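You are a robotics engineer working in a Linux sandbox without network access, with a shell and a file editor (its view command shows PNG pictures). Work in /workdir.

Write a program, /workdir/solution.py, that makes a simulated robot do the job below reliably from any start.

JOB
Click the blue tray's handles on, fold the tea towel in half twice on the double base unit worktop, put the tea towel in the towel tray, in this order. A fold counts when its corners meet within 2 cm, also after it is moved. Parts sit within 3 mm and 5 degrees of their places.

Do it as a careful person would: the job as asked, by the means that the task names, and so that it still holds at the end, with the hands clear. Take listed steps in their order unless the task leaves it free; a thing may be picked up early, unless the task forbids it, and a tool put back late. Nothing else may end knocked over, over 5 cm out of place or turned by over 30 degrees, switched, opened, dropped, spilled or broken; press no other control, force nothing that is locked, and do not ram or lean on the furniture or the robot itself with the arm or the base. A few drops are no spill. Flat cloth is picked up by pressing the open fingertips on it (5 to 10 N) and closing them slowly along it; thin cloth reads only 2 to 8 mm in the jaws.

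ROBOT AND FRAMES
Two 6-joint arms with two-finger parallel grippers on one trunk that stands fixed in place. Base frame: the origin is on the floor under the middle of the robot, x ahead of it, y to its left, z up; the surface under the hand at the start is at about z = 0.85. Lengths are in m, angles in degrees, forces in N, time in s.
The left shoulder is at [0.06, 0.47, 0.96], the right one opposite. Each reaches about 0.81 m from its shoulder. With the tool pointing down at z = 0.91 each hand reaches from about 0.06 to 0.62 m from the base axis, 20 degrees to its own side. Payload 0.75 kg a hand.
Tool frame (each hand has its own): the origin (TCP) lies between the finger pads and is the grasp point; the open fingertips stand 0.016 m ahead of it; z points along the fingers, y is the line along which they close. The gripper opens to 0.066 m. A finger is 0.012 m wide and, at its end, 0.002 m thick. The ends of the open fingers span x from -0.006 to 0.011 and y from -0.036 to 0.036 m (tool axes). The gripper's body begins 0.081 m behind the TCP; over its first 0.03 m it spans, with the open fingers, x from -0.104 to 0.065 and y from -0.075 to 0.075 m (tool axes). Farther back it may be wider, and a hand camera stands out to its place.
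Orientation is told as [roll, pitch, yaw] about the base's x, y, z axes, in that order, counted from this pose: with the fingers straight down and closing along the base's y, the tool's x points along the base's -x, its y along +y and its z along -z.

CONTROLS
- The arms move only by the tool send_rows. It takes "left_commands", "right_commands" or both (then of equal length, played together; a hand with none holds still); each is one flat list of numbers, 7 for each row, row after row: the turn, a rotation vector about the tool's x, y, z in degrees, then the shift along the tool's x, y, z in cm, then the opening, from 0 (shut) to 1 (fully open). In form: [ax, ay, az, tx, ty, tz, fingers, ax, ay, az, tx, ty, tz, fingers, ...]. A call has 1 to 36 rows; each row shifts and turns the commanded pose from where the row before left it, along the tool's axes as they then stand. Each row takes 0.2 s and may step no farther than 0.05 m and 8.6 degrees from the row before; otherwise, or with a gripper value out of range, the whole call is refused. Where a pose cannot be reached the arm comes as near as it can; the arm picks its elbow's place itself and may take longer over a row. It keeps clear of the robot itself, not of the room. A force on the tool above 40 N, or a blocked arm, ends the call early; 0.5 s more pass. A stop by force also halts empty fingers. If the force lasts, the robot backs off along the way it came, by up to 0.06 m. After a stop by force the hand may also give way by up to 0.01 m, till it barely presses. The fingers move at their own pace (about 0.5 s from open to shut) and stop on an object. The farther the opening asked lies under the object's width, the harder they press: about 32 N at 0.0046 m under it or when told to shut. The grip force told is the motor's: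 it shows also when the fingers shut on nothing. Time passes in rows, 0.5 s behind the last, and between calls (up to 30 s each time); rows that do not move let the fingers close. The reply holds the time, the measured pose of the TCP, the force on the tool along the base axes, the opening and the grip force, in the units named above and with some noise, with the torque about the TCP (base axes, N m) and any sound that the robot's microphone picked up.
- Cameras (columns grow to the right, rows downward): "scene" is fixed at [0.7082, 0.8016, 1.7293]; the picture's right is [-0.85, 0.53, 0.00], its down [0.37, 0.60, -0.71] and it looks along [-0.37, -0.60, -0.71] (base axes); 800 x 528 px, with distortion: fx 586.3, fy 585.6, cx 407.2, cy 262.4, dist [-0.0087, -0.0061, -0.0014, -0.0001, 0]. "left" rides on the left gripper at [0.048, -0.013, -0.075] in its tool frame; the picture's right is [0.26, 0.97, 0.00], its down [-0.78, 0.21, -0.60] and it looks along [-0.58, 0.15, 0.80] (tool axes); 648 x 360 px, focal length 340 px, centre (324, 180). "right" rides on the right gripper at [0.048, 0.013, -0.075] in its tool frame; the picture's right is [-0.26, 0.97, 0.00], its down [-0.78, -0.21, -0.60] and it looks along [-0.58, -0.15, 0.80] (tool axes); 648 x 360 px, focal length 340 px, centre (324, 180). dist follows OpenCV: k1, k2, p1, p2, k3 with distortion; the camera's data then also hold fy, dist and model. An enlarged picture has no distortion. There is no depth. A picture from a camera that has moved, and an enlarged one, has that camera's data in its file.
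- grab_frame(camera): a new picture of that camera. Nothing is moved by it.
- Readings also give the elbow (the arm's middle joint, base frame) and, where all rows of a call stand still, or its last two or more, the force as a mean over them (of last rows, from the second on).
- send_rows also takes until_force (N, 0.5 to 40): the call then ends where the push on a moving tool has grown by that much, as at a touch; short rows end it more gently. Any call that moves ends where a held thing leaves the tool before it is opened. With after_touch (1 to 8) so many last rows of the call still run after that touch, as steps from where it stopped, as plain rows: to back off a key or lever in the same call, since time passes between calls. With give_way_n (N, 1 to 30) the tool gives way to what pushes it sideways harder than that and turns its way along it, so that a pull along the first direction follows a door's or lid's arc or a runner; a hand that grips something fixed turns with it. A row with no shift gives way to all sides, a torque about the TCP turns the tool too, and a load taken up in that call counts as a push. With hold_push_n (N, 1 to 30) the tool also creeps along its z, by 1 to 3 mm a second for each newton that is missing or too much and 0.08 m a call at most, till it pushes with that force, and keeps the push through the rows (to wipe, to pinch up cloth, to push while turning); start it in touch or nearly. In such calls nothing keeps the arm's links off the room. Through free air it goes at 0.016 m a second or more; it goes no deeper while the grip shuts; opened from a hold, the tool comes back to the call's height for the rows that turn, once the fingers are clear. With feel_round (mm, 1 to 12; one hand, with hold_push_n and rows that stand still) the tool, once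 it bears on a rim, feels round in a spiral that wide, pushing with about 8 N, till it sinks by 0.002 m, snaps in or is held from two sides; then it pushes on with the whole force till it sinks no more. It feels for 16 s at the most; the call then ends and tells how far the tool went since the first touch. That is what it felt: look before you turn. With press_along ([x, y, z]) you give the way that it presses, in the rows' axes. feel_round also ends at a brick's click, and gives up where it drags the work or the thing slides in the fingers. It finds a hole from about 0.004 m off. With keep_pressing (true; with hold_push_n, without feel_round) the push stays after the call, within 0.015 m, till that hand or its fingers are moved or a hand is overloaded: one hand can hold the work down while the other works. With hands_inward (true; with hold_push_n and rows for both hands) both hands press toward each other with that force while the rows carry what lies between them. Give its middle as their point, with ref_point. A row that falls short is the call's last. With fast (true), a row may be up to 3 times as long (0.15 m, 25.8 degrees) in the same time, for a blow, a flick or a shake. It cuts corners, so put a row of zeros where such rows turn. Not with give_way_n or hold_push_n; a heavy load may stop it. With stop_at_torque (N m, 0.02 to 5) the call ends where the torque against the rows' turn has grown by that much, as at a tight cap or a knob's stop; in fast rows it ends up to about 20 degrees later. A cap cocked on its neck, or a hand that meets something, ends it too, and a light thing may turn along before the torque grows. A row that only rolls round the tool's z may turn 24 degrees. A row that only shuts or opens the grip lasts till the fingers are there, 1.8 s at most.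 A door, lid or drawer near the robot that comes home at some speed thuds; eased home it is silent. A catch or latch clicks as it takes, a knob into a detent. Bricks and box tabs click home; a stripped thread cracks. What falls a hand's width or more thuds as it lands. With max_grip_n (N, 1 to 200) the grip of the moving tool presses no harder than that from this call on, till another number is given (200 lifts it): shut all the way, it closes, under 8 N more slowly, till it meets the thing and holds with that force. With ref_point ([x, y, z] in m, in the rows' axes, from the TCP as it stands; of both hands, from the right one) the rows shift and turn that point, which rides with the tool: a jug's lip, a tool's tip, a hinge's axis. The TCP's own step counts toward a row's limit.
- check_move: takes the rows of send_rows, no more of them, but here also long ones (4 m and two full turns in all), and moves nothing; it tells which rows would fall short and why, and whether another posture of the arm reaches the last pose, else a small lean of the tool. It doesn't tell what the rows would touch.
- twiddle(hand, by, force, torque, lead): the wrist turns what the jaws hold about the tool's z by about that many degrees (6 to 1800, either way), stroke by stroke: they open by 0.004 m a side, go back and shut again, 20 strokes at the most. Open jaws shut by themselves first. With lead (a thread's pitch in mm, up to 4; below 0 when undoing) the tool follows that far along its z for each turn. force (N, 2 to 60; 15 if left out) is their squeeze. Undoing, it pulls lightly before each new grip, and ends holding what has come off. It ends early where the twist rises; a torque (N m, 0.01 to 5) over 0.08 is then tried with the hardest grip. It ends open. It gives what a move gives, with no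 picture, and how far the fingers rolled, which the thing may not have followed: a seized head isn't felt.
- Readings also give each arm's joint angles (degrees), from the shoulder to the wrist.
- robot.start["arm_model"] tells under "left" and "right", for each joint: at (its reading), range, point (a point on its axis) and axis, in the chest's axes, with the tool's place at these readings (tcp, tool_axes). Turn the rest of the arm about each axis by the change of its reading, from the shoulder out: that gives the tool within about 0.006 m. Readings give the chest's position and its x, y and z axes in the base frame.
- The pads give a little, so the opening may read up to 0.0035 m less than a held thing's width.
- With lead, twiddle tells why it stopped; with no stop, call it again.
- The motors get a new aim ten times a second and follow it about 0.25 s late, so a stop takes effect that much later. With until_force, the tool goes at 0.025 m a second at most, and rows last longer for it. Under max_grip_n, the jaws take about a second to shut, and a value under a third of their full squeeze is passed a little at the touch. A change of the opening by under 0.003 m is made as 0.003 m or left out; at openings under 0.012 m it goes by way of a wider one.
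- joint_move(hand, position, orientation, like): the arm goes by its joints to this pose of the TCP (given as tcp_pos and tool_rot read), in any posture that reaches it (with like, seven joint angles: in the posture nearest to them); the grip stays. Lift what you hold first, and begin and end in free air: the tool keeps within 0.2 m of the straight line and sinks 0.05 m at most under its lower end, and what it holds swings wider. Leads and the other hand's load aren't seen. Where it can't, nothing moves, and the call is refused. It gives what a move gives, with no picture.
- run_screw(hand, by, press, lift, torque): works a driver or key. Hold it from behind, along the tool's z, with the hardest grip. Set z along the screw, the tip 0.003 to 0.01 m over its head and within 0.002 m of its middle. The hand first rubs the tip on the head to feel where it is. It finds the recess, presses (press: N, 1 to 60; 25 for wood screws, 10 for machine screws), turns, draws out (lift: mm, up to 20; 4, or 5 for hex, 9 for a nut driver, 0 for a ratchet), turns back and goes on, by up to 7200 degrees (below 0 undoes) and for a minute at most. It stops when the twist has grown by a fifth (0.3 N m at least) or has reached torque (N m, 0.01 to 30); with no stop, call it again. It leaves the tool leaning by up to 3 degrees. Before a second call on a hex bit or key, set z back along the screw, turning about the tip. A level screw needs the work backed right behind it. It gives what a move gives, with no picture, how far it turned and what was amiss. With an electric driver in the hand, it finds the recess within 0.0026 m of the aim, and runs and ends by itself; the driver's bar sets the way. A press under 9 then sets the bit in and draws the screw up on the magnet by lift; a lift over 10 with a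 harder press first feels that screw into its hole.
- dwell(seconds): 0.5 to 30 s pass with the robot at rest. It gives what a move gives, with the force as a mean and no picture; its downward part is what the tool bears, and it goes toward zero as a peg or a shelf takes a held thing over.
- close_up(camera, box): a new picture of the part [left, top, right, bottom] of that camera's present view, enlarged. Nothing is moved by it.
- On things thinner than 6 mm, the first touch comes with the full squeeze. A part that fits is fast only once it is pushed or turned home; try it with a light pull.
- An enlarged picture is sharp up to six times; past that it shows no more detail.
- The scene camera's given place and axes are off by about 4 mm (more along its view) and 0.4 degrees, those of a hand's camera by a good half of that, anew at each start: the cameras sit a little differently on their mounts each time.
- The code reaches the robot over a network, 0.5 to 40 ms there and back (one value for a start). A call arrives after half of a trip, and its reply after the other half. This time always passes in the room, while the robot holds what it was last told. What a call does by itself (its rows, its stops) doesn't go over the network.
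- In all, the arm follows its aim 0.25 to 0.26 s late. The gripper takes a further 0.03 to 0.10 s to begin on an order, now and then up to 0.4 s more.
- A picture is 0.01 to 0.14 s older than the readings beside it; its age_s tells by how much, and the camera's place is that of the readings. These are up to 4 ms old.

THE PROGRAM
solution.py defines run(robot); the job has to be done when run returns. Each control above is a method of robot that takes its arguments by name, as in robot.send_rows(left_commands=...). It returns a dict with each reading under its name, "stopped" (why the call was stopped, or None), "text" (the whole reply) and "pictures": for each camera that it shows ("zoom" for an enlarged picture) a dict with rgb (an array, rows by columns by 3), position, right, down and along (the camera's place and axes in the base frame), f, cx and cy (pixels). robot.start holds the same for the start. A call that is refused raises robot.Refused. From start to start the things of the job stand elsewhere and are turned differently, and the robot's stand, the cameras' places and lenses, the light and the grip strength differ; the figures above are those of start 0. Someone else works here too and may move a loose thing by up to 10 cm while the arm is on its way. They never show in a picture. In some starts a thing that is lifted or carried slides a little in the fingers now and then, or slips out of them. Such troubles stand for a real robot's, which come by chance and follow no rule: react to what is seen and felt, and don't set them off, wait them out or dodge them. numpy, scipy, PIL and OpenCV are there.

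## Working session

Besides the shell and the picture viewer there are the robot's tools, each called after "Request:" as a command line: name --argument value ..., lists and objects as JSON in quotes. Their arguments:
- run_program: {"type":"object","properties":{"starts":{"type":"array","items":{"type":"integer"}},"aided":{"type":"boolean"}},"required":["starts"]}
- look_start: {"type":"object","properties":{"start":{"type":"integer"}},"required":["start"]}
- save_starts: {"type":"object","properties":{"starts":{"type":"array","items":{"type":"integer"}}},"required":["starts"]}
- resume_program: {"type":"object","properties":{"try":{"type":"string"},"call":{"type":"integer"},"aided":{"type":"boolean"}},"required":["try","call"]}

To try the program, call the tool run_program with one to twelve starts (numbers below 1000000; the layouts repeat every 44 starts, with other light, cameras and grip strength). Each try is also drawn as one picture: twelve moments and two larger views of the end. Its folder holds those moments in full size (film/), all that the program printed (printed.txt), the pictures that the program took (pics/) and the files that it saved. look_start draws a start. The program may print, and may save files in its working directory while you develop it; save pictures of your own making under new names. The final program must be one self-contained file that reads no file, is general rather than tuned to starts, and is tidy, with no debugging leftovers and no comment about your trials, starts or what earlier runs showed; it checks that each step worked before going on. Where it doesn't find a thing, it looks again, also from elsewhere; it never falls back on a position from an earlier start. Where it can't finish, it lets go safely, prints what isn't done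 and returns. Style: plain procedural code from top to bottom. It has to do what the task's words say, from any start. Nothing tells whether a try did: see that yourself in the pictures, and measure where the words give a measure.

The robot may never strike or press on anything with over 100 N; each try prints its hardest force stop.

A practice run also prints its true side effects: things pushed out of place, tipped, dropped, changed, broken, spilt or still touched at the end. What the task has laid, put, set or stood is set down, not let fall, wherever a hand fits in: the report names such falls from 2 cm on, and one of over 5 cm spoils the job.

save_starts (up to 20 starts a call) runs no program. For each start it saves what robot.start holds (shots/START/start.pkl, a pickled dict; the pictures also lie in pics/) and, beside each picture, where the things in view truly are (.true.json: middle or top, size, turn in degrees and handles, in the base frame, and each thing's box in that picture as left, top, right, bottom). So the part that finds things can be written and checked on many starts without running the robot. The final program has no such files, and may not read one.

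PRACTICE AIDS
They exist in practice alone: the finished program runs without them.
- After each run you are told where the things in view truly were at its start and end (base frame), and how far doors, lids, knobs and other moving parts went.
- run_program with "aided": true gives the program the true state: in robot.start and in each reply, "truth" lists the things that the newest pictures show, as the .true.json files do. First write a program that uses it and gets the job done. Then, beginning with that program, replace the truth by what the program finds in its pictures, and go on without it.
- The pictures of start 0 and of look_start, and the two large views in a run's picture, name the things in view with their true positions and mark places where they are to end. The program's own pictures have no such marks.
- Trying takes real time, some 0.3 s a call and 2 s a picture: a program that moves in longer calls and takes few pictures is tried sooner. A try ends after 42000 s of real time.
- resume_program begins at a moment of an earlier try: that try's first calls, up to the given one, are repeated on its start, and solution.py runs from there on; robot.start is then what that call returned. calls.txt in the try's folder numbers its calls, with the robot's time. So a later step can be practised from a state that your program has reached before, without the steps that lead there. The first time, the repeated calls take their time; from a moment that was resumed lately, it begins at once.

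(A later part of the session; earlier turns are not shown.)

```bash
cd /workdir && cat src/y_run.py && cat src/d_cloth.py
```

```text
# ---------------------------------------------------------------- the job

def work(robot, undone):
    """Do the steps in their order, striking each from the list once it is done."""
    park(robot)
    towel, edge = get_bearings(robot)
    if towel is None:
        return
    if fit_handles(robot) == 2:
        undone.remove('clicking the handles on')
    park(robot)
    tray = find_tray(robot)[0]
    if tray is None:
        return

    towel, view, ends = take_near_edge(robot, towel, tray, edge)
    top = fold_once(robot, towel, view, ends) if ends else None
    top, met = check_strip(robot, top) if top else (None, False)
    if top is None:
        return
    if met:
        undone.remove('the first fold')

    far_end, ends, under = take_strip_end(robot, top, edge)
    packet = fold_again(robot, far_end, ends, under) if ends else None
    if packet is None:
        return
    undone.remove('the second fold')

    tray = find_tray(robot)[0] or tray
    if take_packet(robot, packet, tray, edge) and lay_in_tray(robot, tray):
        undone.remove('putting the towel in the tray')


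def run(robot):
    undone = ['clicking the handles on', 'the first fold', 'the second fold', 'putting the towel in the tray']
    begin(robot)
    dev_params()  #DEV
    try:
        work(robot, undone)
    except robot.Refused as refusal:
        print('A call was refused:', refusal)
    if undone:
        let_go(robot)
        print('Not done:', ', '.join(undone))
    log('UNDONE', undone)  #DEV


# ---------------------------------------------------------------- handling the cloth

def slide(robot, layer, shown, spots, goal):
    """Press a fingertip of each hand on its spot of the layer and slide the cloth, kept taut, till the layer lies at the goal.

    Tells whether the layer still lay there to be slid."""
    spin = wrap(heading(goal[1][:, 0]) - heading(layer[1][:, 0]))
    pivot = np.mean(list(spots.values()), 0)
    start, end = flat(on(layer, pivot)), flat(on(goal, pivot))

    def place(spot, s):
        arm = turn(UP, spin * s) @ (flat(on(layer, spot)) - start)
        return start + (end - start) * [s, s * s, 0] + arm + unit(arm) * 0.004 * min(1, 5 * s) * abs(spin) / 90

    def leg(s, z, force=0):
        poses = {}
        for hand, spot in spots.items():
            point = place(spot, s)
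            out = unit(point - SHOULDER[hand])
            axes = turn(np.cross(out, UP), 12) @ lean((-20 if hand == 'left' else 115) + spin * s / 4, 0)
            push = force * (0.4 * unit(point - place(spot, s - 0.05)) - UP if s else -UP)
            poses[hand] = (*pressed(hand, reaching(hand, point + z * UP, axes), push), 0.)
        return poses

    move(robot, leg(0, 0.12), leg(0, 0.025))
    if not still_there(robot, layer, pivot, shown):
        return False
    move(robot, leg(0, 0.003, 5), step=0.012, touching=True)
    missed = {hand: flat(tip(hand)) - place(spot, 0) for hand, spot in spots.items()}
    count = 3 + int(max(np.linalg.norm(place(spot, 1) - place(spot, 0)) for spot in spots.values()) / 0.015)
    move(robot, *[leg(s, 0.003, 5) for s in np.linspace(0, 1, count)[1:]], touching=True)
    finish_slide(robot, {hand: place(spot, 1) + turn(UP, spin) @ missed[hand] for hand, spot in spots.items()})
    return True


def finish_slide(robot, ends):
    """Bring the pressing fingertips the rest of the way to these points and lift them off."""
    for _ in range(2):
        short = {hand: end - flat(tip(hand)) for hand, end in ends.items()}
        if max(np.linalg.norm(v) for v in short.values()) > 0.003:
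            move(robot, {hand: (wanted[hand][0] + short[hand], wanted[hand][1]) for hand in ends}, touching=True)
    here = {hand: pose(hand) for hand in ends}
    move(robot, here, *[{hand: reaching(hand, tip(hand) + z * UP, here[hand][1]) for hand in ends} for z in (0.01, 0.04)], step=0.015)


def holds_cloth(hands):
    return all(0.0006 < width(hand) < 0.011 for hand in hands)


def take(robot, layer, spots, shown, edge, style):
    """Scoop up the cloth where these spots of the layer overhang the worktop's edge.

    Gives the layer as each hand saw it, or None, with the hands drawn back, if one didn't get it."""
    tilts, roll, path = style
    ends = {hand: layer for hand in spots}

    def leg(x, z, gap=JAW, wide=0.):
        poses = {}
        for hand, spot in spots.items():
            lower = [edge + x - 0.006 * np.sin(np.radians(abs(tilts[hand]))), on(ends[hand], spot)[1] + wide * SIDE[hand], TOP + z]
            poses[hand] = (*at_tip(lower + turn(Y, -roll) @ X * gap / 2, side_on(hand, tilts[hand], roll)), gap / JAW)
        return poses

    move(robot, leg(path[0][0], 0.13, wide=0.02), leg(*path[0]))
    shares = []
    for hand, spot in spots.items():
        ends[hand], share = locate(hand_view(robot, hand), layer, spot, lambda at: around(spot, 0.13)(at) & shown(at), 0.006, 3, 0.003)
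        log('LOOK', TAG[0], hand, round(share, 2), 'vs scene', mm(on(ends[hand], spot) - on(layer, spot)))  #DEV
        shares.append(share)
    if min(shares) > 0.6:
        move(robot, leg(*path[1]), step=0.02)
        move(robot, *[leg(*point) for point in path[2:-1]], step=0.02)
        show('under', spots)  #DEV
        move(robot, leg(*path[-1]), leg(-0.002, 0.01), step=0.008)
        gaps = [JAW, 0.058, 0.05, 0.042, 0.034, 0.026, 0.02, 0.02]
        play(robot, {hand: [(*leg(-0.002, 0.01, gap)[hand][:2], before / JAW) for before, gap in zip(gaps, gaps[1:])] for hand in spots})
        jaws(robot, spots, 0, 5, max_grip_n=25)
        show('shut', spots)  #DEV
        wanted.update({hand: (pose(hand)[0], wanted[hand][1]) for hand in spots})
        if holds_cloth(spots):
            return ends
        jaws(robot, spots, 0.02)
    move(robot, leg(path[0][0], 0.01, 0.02), leg(path[0][0], 0.1, 0.02), step=0.015)
    return None


def mirror(a, b):
    """The reflection that lays a on b."""
    n = unit(b - a)
    return n * (n @ (a + b)), np.eye(3) - 2 * np.outer(n, n)


def carry_over(robot, starts, goals, style, yaw):
    """Take the held edge over the rest of the cloth and wait a little short of its goal. Tells whether it is still held."""
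    tilts, roll, _ = style

    def leg(s, z, roll):
        return {hand: reaching(hand, flat(starts[hand] + s * (goals[hand] - starts[hand])) + z * length * UP, side_on(hand, tilts[hand], roll, yaw * s)) for hand in starts}

    length = np.mean([np.linalg.norm(flat(goals[hand]) - flat(starts[hand])) for hand in starts])
    path = [(0.04, 0.11, roll), (0.2, 0.27, roll), (0.3, 0.35, roll), (0.4, 0.42, 26), (0.5, 0.46, 10), (0.65, 0.43, 0), (0.82, 0.27, 0)]
    move(robot, *[leg(*point) for point in path], leg(1 - 0.021 / length, 0.04 / length, 0), step=0.022)
    return holds_cloth(starts)


def lay_down(robot, goals, style, yaw, floor):
    """Set the held edge down and let go of it."""
    def leg(x, z, gap):
        return {hand: (*reaching(hand, flat(goal) + (x + gap / 2) * way(yaw) + (floor + z) * UP, side_on(hand, style[0][hand], 0, yaw)), gap / JAW) for hand, goal in goals.items()}

    move(robot, leg(-0.008, 0.022, 0), step=0.01)
    move(robot, leg(0, 0.008, 0), step=0.006)
    DEV['rel'] = {hand: tip(hand) for hand in goals}; DEV['down'] = look_truth(robot, 'down')  #DEV
    jaws(robot, goals, 0.014, 4)
    move(robot, leg(0.02, 0.043, 0.014), step=0.008)
    move(robot, shifted(goals, 0.03 * UP))


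def off_goal(layer, goal, spots):
    """How far these spots of the layer lie from their goal, toward or away from the worktop's edge."""
    return np.abs((on(layer, spots) - on(goal, spots))[..., 0]).max()


def clear_of(tray):
    return max(part[:, 1].max() for part in placed(TRAY, tray))


# ---------------------------------------------------------------- the first fold

# The reflection of the cut that brings both near corners as close to the far ones as its skew allows.
FIRST_CREASE = mirror(-way(-1.9), way(-1.9))
# Each hand lets go a little off its goal: the tab beyond the fingers falls forward, and the lower layer gives a little.
FIRST_LEAD = {'left': np.array([-0.0062, -0.0005, 0]), 'right': np.array([-0.0031, -0.0022, 0])}
MEET = 0.02
NEAR, FAR = {'left': NEAR_LEFT, 'right': NEAR_RIGHT}, {'left': FAR_LEFT, 'right': FAR_RIGHT}


def take_near_edge(robot, towel, tray, edge):
    """Slide the flat towel till it overhangs the worktop and take its near corners.

    Gives the towel, the scene's view of it and the towel as each hand saw it, or three Nones."""
    for attempt in range(7):
        TAG[0] = 'flat'  #DEV
        towel, view = find_layer(robot, towel, MIDDLE, everywhere, 0.28)
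        if towel is None:
            break
        y = max(towel[0][1] - (0 if attempt else 0.015), clear_of(tray) + 0.217)
        goal = np.array([edge - 0.019 + 0.15, y, TOP + PLY]), np.eye(3)
        log('SLID', mm(edge - on(towel, CORNERS[:2])[:, 0]), 'true', mm(edge - true_corners()[:2, 0]), 'z', mm(true_corners()[:2, 2] - TOP))  #DEV
        if off_goal(towel, goal, CORNERS[:2]) < 0.005 + 0.0005 * attempt and y - towel[0][1] < 0.015:
            TAG[0] = 'take1'  #DEV
            ends = take(robot, towel, {hand: NEAR[hand] - [0, 0.015 * SIDE[hand]] for hand in HANDS}, everywhere, edge, FIRST)
            if ends:
                return towel, view, ends
        elif slide(robot, towel, everywhere, {'left': NEAR_LEFT + [0.055, -0.07], 'right': NEAR_RIGHT + [0.055, 0.06]}, goal):
            towel = goal
        park(robot)
    return None, None, None


def fold_once(robot, towel, view, ends):
    """Lay the held near corners on the far ones. Gives the upper layer, or None."""
    c0 = true_corners()  #DEV
    move(robot, shifted(HANDS, -0.022 * X), step=0.008)
    before = locate(view, towel, MIDDLE, far_part, 0.002, 0.5)[0]
    TAG[0] = 'drawn1'  #DEV
    drawn_back, share = locate(scene_view(robot, towel[0], 0.28), (before[0] - 0.012 * X, before[1]), MIDDLE, far_part, 0.005, 1)
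    towel = within(drawn_back, relative(before, towel))
    grips = {hand: spot_of(within(drawn_back, relative(before, ends[hand])), tip(hand)) - [0.003, 0] for hand in HANDS}
    c = true_corners()  #DEV
    for i, hand in enumerate(HANDS): log('TAB1', hand, round(share, 2), 'taut', mm(NEAR[hand] - grips[hand]), 'true (tool)', mm((c[i] - tip(hand)) @ pose(hand)[1]), 'drawn', mm(on(drawn_back, FAR[hand]) - on(before, FAR[hand]))[:2], mm(c[3 - i] - c0[3 - i])[:2])  #DEV
    top = within(towel, FIRST_CREASE)
    yaw = heading(-top[1] @ towel[1].T @ X)
    goals = {hand: on(top, grips[hand]) + FIRST_LEAD[hand] for hand in HANDS}
    if not carry_over(robot, {hand: tip(hand) for hand in HANDS}, goals, FIRST, yaw):
        return None
    c1 = look_truth(robot, 'hover1')  #DEV
    lay_down(robot, goals, FIRST, yaw, PLY)
    park(robot)
    c2 = look_truth(robot, 'fold1')  #DEV
    for i, hand in enumerate(HANDS):  #DEV
        log('RES1', hand, 'miss', mm(c2[i] - c2[3 - i]), 'aimed', mm(on(top, NEAR[hand]) - on(towel, FAR[hand]))[:2], 'tip-low', mm(DEV['rel'][hand] - DEV['down'][3 - i]), 'tab', mm(DEV['down'][i] - DEV['rel'][hand]), 'hand', mm(DEV['rel'][hand] - goals[hand])[:2], 'low moved', mm(c1[3 - i] - c[3 - i])[:2], mm(DEV['down'][3 - i] - c1[3 - i])[:2], mm(c2[3 - i] - DEV['down'][3 - i])[:2])  #DEV
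    return top[0] + PLY * UP, top[1]


def lower_layer(view, top):
    """The strip's lower layer, as the view shows it where it sticks out beside the upper one; or None."""
    hem = cloth(np.linspace(1, 0, 40), 0)

    def exposed(spots):
        above = spot_of(top, on(low, spots))
        return (above[:, 0] < np.interp(above[:, 1], hem[:, 1], hem[:, 0]) - 0.003) & (spots[:, 0] > 0.09)

    low = within((top[0] - PLY * UP, top[1]), FIRST_CREASE)
    for shift in (0.004, 0.002):
        low, share = locate(view, low, np.array([0.13, 0]), exposed, shift, 200 * shift)
    return low if share > 0.7 else None


def check_strip(robot, top):
    """The strip's upper layer, or None, and whether its corners lie on the lower ones."""
    TAG[0] = 'strip'  #DEV
    top, view = find_layer(robot, top, STRIP_MIDDLE, near_half, 0.24)
    low = top and lower_layer(view, top)
    if low: log('STRIP', [mm(on(top, NEAR[hand]) - on(low, FAR[hand]))[:2] for hand in HANDS])  #DEV
    return top, bool(low) and all(np.linalg.norm(on(top, NEAR[hand]) - on(low, FAR[hand])) < MEET for hand in HANDS)


# ---------------------------------------------------------------- the second fold

CREASE_END = cloth(1, 0.48)


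def take_strip_end(robot, top, edge):
    """Turn the strip to point away from the robot, with its right end over the worktop's edge, and take that end.

    Gives the strip's far end, its near end as each hand saw it and the spots that lie over the lower corners; or three Nones."""
    axes = turn(UP, 92 - heading(top[1][:, :2] @ (CREASE_END - NEAR_RIGHT))) @ top[1]
    goal = np.array([edge - 0.012, max(-0.045, on(top, NEAR_RIGHT)[1] + 0.075), top[0][2]]) - axes[:, :2] @ NEAR_RIGHT, axes
    for attempt in range(6):
        slid = slide(robot, top, near_half, {'left': np.array([-0.06, 0.1]), 'right': np.array([-0.08, -0.115])}, goal)
        park(robot)
        TAG[0] = 'turned'  #DEV
        top, view = find_layer(robot, goal if slid else top, STRIP_MIDDLE, near_half, 0.24)
        if top is None:
            break
        near_end = locate(view, top, np.array([-0.075, -0.17]), right_end, 0.005, 3)[0]
        c = true_corners(); log('TURNED', 'off', mm(on(near_end, [NEAR_RIGHT, CREASE_END]) - on(goal, [NEAR_RIGHT, CREASE_END])), 'true over', mm(edge - c[1:3, 0]), 'z', mm(c[1:3, 2] - TOP), 'pairs', mm(c[0] - c[3]), mm(c[1] - c[2]))  #DEV
        if off_goal(near_end, goal, [NEAR_RIGHT, CREASE_END]) < 0.0035 + 0.0005 * attempt:
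            TAG[0] = 'take2'  #DEV
            ends = take(robot, near_end, {'left': CREASE_END - [0.027, 0], 'right': NEAR_RIGHT + [0.012, 0]}, near_half, edge, SECOND)
            if ends:
                far_end = locate(view, top, NEAR_LEFT, left_end, 0.008, 5)[0]
                low = lower_layer(view, top) or within(top, FIRST_CREASE)
                return far_end, ends, {'left': spot_of(far_end, on(low, FAR_LEFT)), 'right': spot_of(near_end, on(low, FAR_RIGHT))}
            park(robot)
        else:
            top = near_end
    return None, None, None


def fold_again(robot, end, ends, under):
    """Lay the strip's held end on its far end. Gives the top layer, or None."""
    before = on(end, NEAR_LEFT)  #DEV
    tab = (on(ends['right'], (NEAR_RIGHT + under['right']) / 2) - tip('right')) * [1, 1, 0]
    back = (NEAREST - tip('right')[0]) * X
    move(robot, shifted(HANDS, back + 0.005 * UP), step=0.015)
    starts = {hand: tip(hand) for hand in HANDS}
    TAG[0] = 'far2'  #DEV
    end = end[0] + back + 0.008 * X, end[1]
    end, share = locate(scene_view(robot, on(end, NEAR_LEFT + [0.04, -0.04]), 0.14), end, NEAR_LEFT, left_end, 0.015, 5)
    c = true_corners(); log('TAB2', round(share, 2), 'plain', mm(tab), 'far end lag', mm(on(end, NEAR_LEFT) - before - back), 'free length %.0f' % (1000 * np.linalg.norm(flat(on(end, NEAR_LEFT)) - flat(tip('right')))), 'true (tool)', mm((c[1:3] - tip('right')) @ pose('right')[1]), 'far vs truth', mm(on(end, NEAR_LEFT) - c[0])[:2], 'under', mm(on(end, under['left']) - c[3])[:2])  #DEV
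    tab[0] = -0.0183 + 0.4 * (tab[0] + 0.0183)
    pair, target = starts['right'] + tab + 0.006 * X, on(end, (NEAR_LEFT + under['left']) / 2)
    crease = mirror(pair, target + 0.002 * Y)
    yaw = heading(-crease[1] @ X)
    goals = {hand: crease[0] + crease[1] @ starts[hand] + 0.0005 * X for hand in HANDS}
    if not carry_over(robot, starts, goals, SECOND, yaw):
        return None
    c1 = look_truth(robot, 'hover2')  #DEV
    lay_down(robot, goals, SECOND, yaw, 0.005)
    park(robot)
    c2 = look_truth(robot, 'fold2'); d = DEV['down']; low = [0, 3]  #DEV
    log('RES2', spread(c2), 'miss', mm(c2[1:3].mean(0) - c2[low].mean(0)), 'tip-low', mm(DEV['rel']['right'] - d[low].mean(0)), 'tab', mm(d[1:3] - DEV['rel']['right']), 'hand', mm(DEV['rel']['right'] - goals['right'])[:2], 'low moved', *[mm((q - p)[low, :2].mean(0)) for p, q in ((c, c1), (c1, d), (d, c2))], 'yaw %.1f' % yaw)  #DEV
    axes = crease[1] @ ends['right'][1] @ FIRST_CREASE[1]
    return np.r_[target[:2] - axes[:2, :2] @ FAR_RIGHT, TOP + 4 * PLY], axes


# ---------------------------------------------------------------- taking the towel to the tray

PACKET_MIDDLE, PACKET_CORNER = np.array([0.075, -0.095]), np.array([0.146, -0.185])


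def swivel(robot, packet, goal):
    """Press the left hand's open fingertips on the folded towel, draw it near, turn it round and slide it to the goal.

    Tells whether the towel still lay there to be slid."""
    spin = wrap(heading(goal[1][:, 0]) - heading(packet[1][:, 0]))
    start, end = flat(on(packet, PACKET_MIDDLE)), flat(on(goal, PACKET_MIDDLE))
    pivot = end + 0.035 * X if abs(spin) > 30 else start
    first = heading(start - SHOULDER['left'])
    path = [np.r_[start, first], np.r_[pivot, heading(pivot - SHOULDER['left'])], np.r_[pivot, first + spin], np.r_[end, first + spin]]

    def leg(place, z, force=0, toward=np.zeros(3)):
        return {'left': (*pressed('left', reaching('left', place[:3] + z * UP, lean(place[3], 0)), force * (0.4 * toward - UP)), 1.)}

    move(robot, leg(path[0], 0.12), leg(path[0], 0.03))
    if not still_there(robot, packet, PACKET_MIDDLE, top_quarter):
        return False
    move(robot, leg(path[0], 0.007, 6), step=0.012, touching=True)
    missed = flat(tip('left')) - start
    legs = []
    for a, b in zip(path, path[1:]):
        length = np.linalg.norm((b - a)[:3])
        places = np.linspace(a, b, 2 + int(max(length / 0.015, abs(b - a)[3] / 6)))[1:]
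        legs += [leg(place, 0.007, 6, (b - a)[:3] / max(length, 0.01)) for place in places]
    move(robot, *legs, touching=True)
    finish_slide(robot, {'left': end + turn(UP, spin) @ missed})
    return True


def take_packet(robot, packet, tray, edge):
    """Turn the folded towel till its four corners overhang the worktop, and take it by them. Tells whether it is held."""
    axes = turn(UP, 180 - heading(packet[1][:, :2] @ PACKET_CORNER)) @ packet[1]
    goal = np.array([edge - 0.026, max(0.07, clear_of(tray) + 0.15), packet[0][2]]) - axes[:, :2] @ PACKET_CORNER, axes
    for attempt in range(7):
        TAG[0] = 'packet'  #DEV
        packet = find_layer(robot, packet, np.array([0.1, -0.14]), top_quarter, 0.17)[0]
        if packet is None:
            break
        log('BROUGHT', mm(on(packet, PACKET_CORNER) - on(goal, PACKET_CORNER))[:2], round(wrap(heading(packet[1][:, 0]) - heading(goal[1][:, 0]))), spread(true_corners()), 'vs truth', mm(on(packet, FAR_RIGHT) - true_corners()[2]), 'over', mm(edge - true_corners()[:, 0]))  #DEV
        if off_goal(packet, goal, PACKET_CORNER) < 0.003 + 0.0005 * attempt and angle(packet[1].T @ goal[1], np.eye(3)) < 15:
            TAG[0] = 'take3'  #DEV
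            if take(robot, packet, {'right': PACKET_CORNER}, top_quarter, edge, THIRD):
                look_truth(robot, 'held3'); log('HELD3', spread(true_corners()), mm((true_corners() - tip('right')) @ pose('right')[1]))  #DEV
                return True
        elif swivel(robot, packet, goal):
            packet = goal
        park(robot)
    return False


def lay_in_tray(robot, tray):
    """Lower the hanging towel into the tray, drawing it back over the floor so that it lies flat. Tells whether it is seen there."""
    tilt, length, roll = THIRD[0]['right'], 0.208, 20

    def leg(back, z, roll, gap=0):
        yaw = wrap(heading(tray[1][:, 0]) + 45, 180) - 84
        point = tray[0] + (0.126 - back - gap / 2) * way(yaw) + 0.005 * way(yaw + 90) + (FLOOR + z) * UP
        return {'right': (*reaching('right', point, side_on('right', 2, roll, yaw)), gap / JAW)}

    lifts = (0.02, 0.05, THIRD[1]), (0.09, 0.15, 20), (0.13, length + 0.1, 0)
    move(robot, *[{'right': reaching('right', tip('right') + [x, 0, z], side_on('right', tilt, r))} for x, z, r in lifts], step=0.025)
    look_truth(robot, 'hanging', tip('right') - 0.1 * UP); log('HANG', spread(true_corners()), 'tabs', mm((true_corners() - tip('right')) @ pose('right')[1][:, 2]), 'w %.4f' % width('right'))  #DEV
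    for _ in range(3):
        if not holds_cloth(['right']):
            return False
        move(robot, leg(0.015, length + 0.1, 0), step=0.025)
        TAG[0] = 'tray3'  #DEV
        before, tray = tray, tray_in(robot)[0] or tray
        log('   tray moved', mm(tray[0] - before[0]))  #DEV
        if np.linalg.norm(tray[0] - before[0]) < 0.006:
            break
    move(robot, leg(0.008, length + 0.006, 0), step=0.015)
    move(robot, leg(0.04, length - 0.025, 0), leg(length / 2 + 0.02, length / 2 + 0.005, roll / 2), step=0.012)
    move(robot, leg(length - 0.016, 0.035, roll), leg(length - 0.003, 0.016, roll), step=0.012)
    look_truth(robot, 'laid', tray[0]); log('LAID', spread(true_corners()), mm(true_corners().mean(0) - tip('right')))  #DEV
    jaws(robot, ['right'], 0.018, 4)
    move(robot, leg(length + 0.008, 0.05, roll, 0.018), leg(length + 0.015, 0.11, roll, 0.018), step=0.012)
    park(robot)
    TAG[0] = 'end'  #DEV
    view = scene_view(robot, tray[0], 0.2)
    floor = drawn(view, placed([block([-0.06, 0.06], [-0.05, 0.05], [0.02])], tray), tray[0], 0.2) > 0
    c = true_corners(); log('END', spread(c), mm(relative(tray, (c.mean(0), np.eye(3)))[0]), 'pale %.2f' % blue_or_grey(view, tray[0], 0.2)[floor].mean())  #DEV
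    return blue_or_grey(view, tray[0], 0.2)[floor].mean() < -0.3
```

```bash
cd /workdir && ./mk.sh && python -c "import ast;ast.parse(open('solution.py').read())" && cat src/z_dev.py && cat src/a_arm.py
```

```text
# ---- dev helpers
import os, re, pickle
LOGF, KEPT, TAG, DEV, P = [], [], ['start'], {}, {}
def log(*a):
    if not LOGF: LOGF.append(open('log.txt', 'w'))
    np.set_printoptions(precision=4, suppress=True, linewidth=200)
    print('%.1f' % state.get('time', 0), *a, file=LOGF[0], flush=True)
def extra(): return ' | '.join(l for l in state['text'].split('\n') if not l.startswith(('left_', 'right_', 'left joints', 'right joints', 'chest', 'time')))
def mm(x): return np.round(np.asarray(x) * 1000).astype(int).tolist()
def show(tag, hands=HANDS):
    log('  ', tag, *['%s err %s F %s w %.4f' % (h[0], mm(tip(h) - wanted[h][0] - wanted[h][1] @ TIP), np.round(state[h + '_contact_force']).astype(int).tolist(), width(h)) for h in hands], extra())
def variant(): return int(re.search(r'start(\d+)', os.getcwd()).group(1)) // 44
def truth(name): return [t for t in state.get('truth', []) if t['name'] == name]
def keep(tag, r, cam):
    pic = r['pictures'][cam]
    cv2.imwrite('k%03d_%s_%s.png' % (len(KEPT), tag, cam[0]), np.asarray(pic['rgb'])[..., ::-1])
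    camera = eye(pic) if cam == 'zoom' else within(pose(cam), mount[cam])
    KEPT.append(dict(tag=tag, cam=cam, camera=camera, pic={k: v for k, v in pic.items() if k != 'rgb'}, truth=r.get('truth'), flaws=dict(flaws), mount=dict(mount), offset=DEV.get('offset'), state={k: v for k, v in state.items() if k not in ('pictures', 'truth', 'arm_model', 'text')}))
    pickle.dump((state['arm_model'], KEPT), open('kept.pkl', 'wb'))
    if r.get('truth'): state['truth'] = r['truth'] + [t for t in state.get('truth', []) if t['name'] not in {u['name'] for u in r['truth']}]
def true_corners():
    t = truth('tea towel')
    return np.array(t[0]['own_corners']) + DEV.get('offset', 0) if t else np.zeros((4, 3))
def look_truth(robot, tag, at=None):
    if 'truth' not in state: return np.zeros((4, 3))
    TAG[0] = tag; scene_view(robot, true_corners().mean(0) if at is None else under_view(robot, at), 0.26 if at is None else 0.22)
    return true_corners()
def dev_draw(pic, camera, layer, shown, share):
    im = np.array(pic['rgb'][..., ::-1])
    for st in STRIPES + [(0, 1, 0, 1)]:
        b = border(*st); W = on(layer, b); ok = shown(b)
        for p, u, k in zip(W, project(pic, W, camera), ok):
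            if (p - camera[0]) @ camera[1][:, 2] > 0.02 and np.abs(u).max() < 3000: cv2.circle(im, (int(round(u[0])), int(round(u[1]))), 1, (0, 0, 255) if k else (0, 200, 255), -1)
    cv2.putText(im, '%.2f' % share, (5, im.shape[0] - 8), 0, 0.7, (0, 255, 0), 2)
    cv2.imwrite('f%03d_%s.jpg' % (len(KEPT) - 1, TAG[0]), im)
def dev_outline(view, shape, frame, marks, share):
    im = np.array(view[0]['rgb'][..., ::-1])
    for u in marks: cv2.circle(im, (int(round(u[0])), int(round(u[1]))), 1, (0, 255, 0), -1)
    for u in project(view[0], placed([outline(shape, frame, view[1][0], 0.002)[0]], frame)[0], view[1]):
        if np.abs(u).max() < 3000: cv2.circle(im, (int(round(u[0])), int(round(u[1]))), 1, (0, 0, 255), -1)
    cv2.putText(im, '%.2f' % share, (5, im.shape[0] - 8), 0, 0.7, (0, 255, 0), 2)
    DEV['n'] = DEV.get('n', 0) + 1; DEV['im'] = im
    if KEPT: cv2.imwrite('o%03d_%s_%d.jpg' % (len(KEPT) - 1, TAG[0], DEV['n']), im)
def spread(c): return 'max %.0f %s' % (1000 * np.linalg.norm(c[:, None] - c, axis=2).max(), str(mm(c - c.mean(0))).replace(', ', ','))
def true_layer(c):
    m = c[:, :2].mean(0); H = CORNERS.T @ (c[:, :2] - m)
    return np.r_[m, TOP + PLY], turn(UP, np.degrees(np.arctan2(H[0, 1] - H[1, 0], H[0, 0] + H[1, 1])))
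def under_view(robot, at): return np.r_[shadow(at[None], eye(robot.start['pictures']['scene'])[0])[0], TOP]
def dev_tray(robot, tray):
    if 'truth' not in state: return ''
    scene_view(robot, tray[0], 0.2)
    return [(mm(t['centre'][2] - TOP), t['tilt']) for t in truth('towel tray') + truth('tray handle')]
def dev_params():
    log('start')
import re

import cv2
import numpy as np
from scipy.interpolate import CubicSpline
from scipy.ndimage import map_coordinates
from scipy.optimize import least_squares
from scipy.spatial.transform import Rotation as Rot

HANDS = ('left', 'right')
SIDE = {'left': 1, 'right': -1}
TOP = 0.85
X, Y, UP = np.eye(3)
DOWN = np.diag([-1., 1., -1.])
TIP = np.array([0.004, 0., 0.0155])
FINGER_EDGE = 0.0085
JAW = 0.066
SHOULDER = {'left': np.array([0.06, 0.47, 0.96]), 'right': np.array([0.06, -0.47, 0.96])}
REACH = 0.575
MOVING = [0, 1, 3, 4, 5, 6]
STIFF = np.array([200., 330., 250., 60., 80., 20.])
FRICTION = np.radians([0.18, 0.42, 0.38, 0.18, 0.22, 0.28])
# How far the joints' zeros, the arm's foot and the tool may be from what the readings assume.
DOUBT = np.r_[np.radians([1, 0.8, 0.8, 2.2, 1.5, 2]), 0.012, 0.012, 0.003, 0.001, 0.001, 0.004, 0.005, 0.005, 0.005]

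state, aim, wanted, opening, drag, droop, flaws, mount = {}, {}, {}, {}, {}, {}, {}, {}
heard = []


# ---------------------------------------------------------------- geometry

def turn(axis, degrees):
    return Rot.from_rotvec(np.asarray(axis, float) * np.radians(degrees)).as_matrix()


def angle(A, B):
    return np.degrees(Rot.from_matrix(A.T @ B).magnitude())


def unit(v):
    v = v * [1, 1, 0]
    return v / np.linalg.norm(v)


def flat(p):
    return np.r_[p[:2], TOP]


def heading(v):
    return np.degrees(np.arctan2(v[1], v[0]))


def way(degrees):
    return turn(UP, degrees)[:, 0]


def wrap(degrees, period=360):
    return (degrees + period / 2) % period - period / 2


def lean(yaw, tilt):
    """Tool axes with level jaws, the fingers tilted from straight down toward the heading yaw."""
    return turn(UP, yaw) @ turn(Y, -tilt) @ DOWN


def twist(start, end):
    return np.r_[end[0] - start[0], Rot.from_matrix(end[1] @ start[1].T).as_rotvec()]


def twisted(start, by):
    return start[0] + by[:3], Rot.from_rotvec(by[3:]).as_matrix() @ start[1]


def within(frame, inner):
    return frame[0] + frame[1] @ inner[0], frame[1] @ inner[1]


def relative(frame, outer):
    return frame[1].T @ (outer[0] - frame[0]), frame[1].T @ outer[1]


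def inverse(frame):
    return relative(frame, (np.zeros(3), np.eye(3)))


def at_tip(point, R):
    return np.asarray(point, float) - R @ TIP, R


# ---------------------------------------------------------------- arms

def begin(robot):
    state.update(robot.start)
    for hand in HANDS:
        drag[hand], droop[hand], flaws[hand] = np.zeros(6), np.zeros(6), np.zeros(len(DOUBT))
        aim[hand] = wanted[hand] = reading(hand)
        opening[hand] = min(1., width(hand) / JAW + 0.01)
        mount[hand] = relative(reading(hand), eye(state['pictures'][hand]))


def width(hand):
    return state[hand + '_grip_width']


def joints(hand):
    return np.array(state[hand + '_joint angles'], float)


def reading(hand):
    return np.array(state[hand + '_tcp_pos']), Rot.from_euler('xyz', state[hand + '_tool_rot'], degrees=True).as_matrix() @ DOWN


def forward(hand, q):
    """The tool's pose as it would be read at these joint angles, and the Jacobian."""
    model = state['arm_model'][hand]
    R, t, axes = np.eye(3), np.zeros(3), []
    for a, p, q0, qi in zip(np.array(model['axis']), np.array(model['point']), model['at'], q):
        if a.any():
            a = a / np.linalg.norm(a)
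            axes.append((R @ a, R @ p + t))
            Ri = turn(a, qi - q0)
            t, R = t + R @ (p - Ri @ p), R @ Ri
    P = R @ model['tcp'] + t
    J = np.array([np.r_[np.cross(a, P - p), a] for a, p in axes]).T
    return (P + state['chest position'], R @ np.array(model['tool_axes']).T), J


def effects(read, J):
    """How each of the arm's flaws shifts and turns the tool."""
    return np.hstack([J, np.eye(6, 3), np.kron(np.eye(2), read[1])])


def pose(hand):
    """Where the tool truly is."""
    return twisted(reading(hand), effects(*forward(hand, joints(hand))) @ flaws[hand])


def tip(hand):
    p, R = pose(hand)
    return p + R @ TIP


def reaching(hand, point, R):
    """The pose with the fingertips at the point, leaning outward as far as the arm's length asks."""
    shoulder = SHOULDER[hand] + flaws[hand][6:9]
    axis = unit(np.cross(point - shoulder, UP))
    leaning = Rot.from_rotvec(np.outer(np.radians(np.arange(0, 60, 0.25)), axis)).as_matrix() @ R
    fits = np.linalg.norm(point - (0.216 + flaws[hand][11]) * leaning[:, :, 2] - shoulder, axis=1) < REACH
    return at_tip(point, leaning[fits.argmax() if fits.any() else -1])


def follow(hand, q, goal):
    """The joint angles near q that truly put the tool at the goal, with the pose read there and the Jacobian."""
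    q, weight = q.copy(), np.array([1, 1, 1, 0.2, 0.2, 0.2])
    for _ in range(30):
        read, J = forward(hand, q)
        miss, A = twist(twisted(read, effects(read, J) @ flaws[hand]), goal) * weight, J * weight[:, None]
        if np.linalg.norm(miss) < 3e-5:
            break
        step = np.linalg.solve(A.T @ A + 1e-4 * np.eye(6), A.T @ miss)
        q[MOVING] += np.degrees(step * min(1, 0.3 / np.abs(step).max()))
    return q, read, J


def pressed(hand, goal, force):
    """The goal that makes the soft arm press with this force."""
    J = forward(hand, joints(hand))[1]
    return twisted(goal, (J / STIFF) @ J[:3].T @ force)


def send(robot, aims, **options):
    """aims: for each hand one (place, axes, opening) a row. Gives the rows left behind one that fell short, else None."""
    count = max(len(path) for path in aims.values())
    for first in range(0, count, 36):
        rows = {}
        for hand, path in aims.items():
            rows[hand + '_commands'] = numbers = []
            for i in range(first, min(count, first + 36)):
                p, R, g = path[min(i, len(path) - 1)]
                shift, spin = relative(aim[hand], (p, R))
                numbers += [float(v) for v in np.r_[Rot.from_matrix(spin).as_rotvec(degrees=True), shift * 100, g]]
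                aim[hand], opening[hand] = (p, R), g
        state.update(robot.send_rows(**rows, **options))
        heard.extend(re.findall(r'heard: (.*)', state['text']))
        if 'heard' in state['text']: log('   SOUND', extra())  #DEV
        short = re.search(r'out of reach.*?row (\d+)', state['text'])
        if short or state['stopped']:
            log('   STOP', state['stopped'], '|', extra())  #DEV
            for hand in aims:
                aim[hand] = reading(hand)
            return count - first - int(short.group(1)) if short else 0
    return None


def rows_for(start, end, step, swing):
    return int(np.ceil(max(np.linalg.norm(end[0] - start[0]) / step, angle(start[1], end[1]) / swing, 1) - 1e-6))


def between(start, end, count):
    by = twist(start, end)
    return [(*twisted(start, by * s), start[2] + (end[2] - start[2]) * s) for s in np.arange(1, count + 1) / count]


def led(hand, path, start):
    """The aims that take the hand along the path, leading by the joints' friction and the arm's droop."""
    q, last, aims = follow(hand, joints(hand), start)[0], aim[hand], []
    for p, R, g in path:
        before = q
        q, read, J = follow(hand, q, (p, R))
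        drag[hand] = np.clip(drag[hand] + (q - before)[MOVING] / 0.1, -1, 1)
        ahead = twisted(read, droop[hand] + J @ (FRICTION * drag[hand]))
        aims += between((*last, g), (*ahead, g), rows_for(last, ahead, 0.049, 8.5))
        last = ahead
    return aims


def play(robot, paths, touching=False, **options):
    """Take the hands along their paths, going on past rows that fall short. Tells whether they got to the end."""
    for _ in range(5):
        left = send(robot, {hand: led(hand, path, wanted[hand] if touching else pose(hand)) for hand, path in paths.items()}, **options)
        for hand, path in paths.items():
            wanted[hand] = path[-1][:2] if left is None else pose(hand)
            if left is None and not touching:
                droop[hand] = twist(reading(hand), aim[hand]) - forward(hand, joints(hand))[1] @ (FRICTION * drag[hand])
        if not left:
            return left is None
        paths = {hand: path[-left:] for hand, path in paths.items()}
    return False


def move(robot, *legs, step=0.036, **options):
    """Each leg gives, by hand, (place, axes) or (place, axes, opening); the hands go together."""
    hands = [hand for hand in HANDS if any(hand in leg for leg in legs)]
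    paths = {hand: [(*wanted[hand], opening[hand])] for hand in hands}
    for leg in legs:
        ends = {hand: (*leg[hand], paths[hand][-1][2])[:3] if hand in leg else paths[hand][-1] for hand in hands}
        count = max(rows_for(paths[hand][-1], ends[hand], step, 6.8) for hand in hands)
        for hand in hands:
            paths[hand] += between(paths[hand][-1], ends[hand], count)
    return play(robot, {hand: path[1:] for hand, path in paths.items()}, **options)


def jaws(robot, hands, gap, rows=3, **options):
    send(robot, {hand: [(*aim[hand], gap / JAW)] * rows for hand in hands}, **options)


def shifted(hands, by):
    return {hand: reaching(hand, wanted[hand][0] + wanted[hand][1] @ TIP + by, wanted[hand][1]) for hand in hands}


def park(robot):
    """Raise both hands and draw them back out of the scene camera's view of the work."""
    high = {hand: reaching(hand, np.r_[tip(hand)[:2], max(tip(hand)[2], TOP + 0.17)], wanted[hand][1]) for hand in HANDS}
    move(robot, high, {'left': at_tip([0.2, 0.27, 1.08], lean(-50, 0)), 'right': at_tip([0.2, -0.65, 1.06], lean(-50, 0))})


def let_go(robot):
    """Set down on the worktop whatever the hands hold, and take them away."""
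    for hand in HANDS:
        aim[hand], wanted[hand] = reading(hand), pose(hand)
    holding = [hand for hand in HANDS if opening[hand] < 0.1 and width(hand) > 0.0006]
    if holding:
        move(robot, shifted(holding, max(0, 0.34 - tip(holding[0])[0]) * (X + 0.3 * UP)))
        move(robot, shifted(holding, (TOP + 0.012 - tip(holding[0])[2]) * UP), until_force=8)
        jaws(robot, holding, 0.03)
    park(robot)
```

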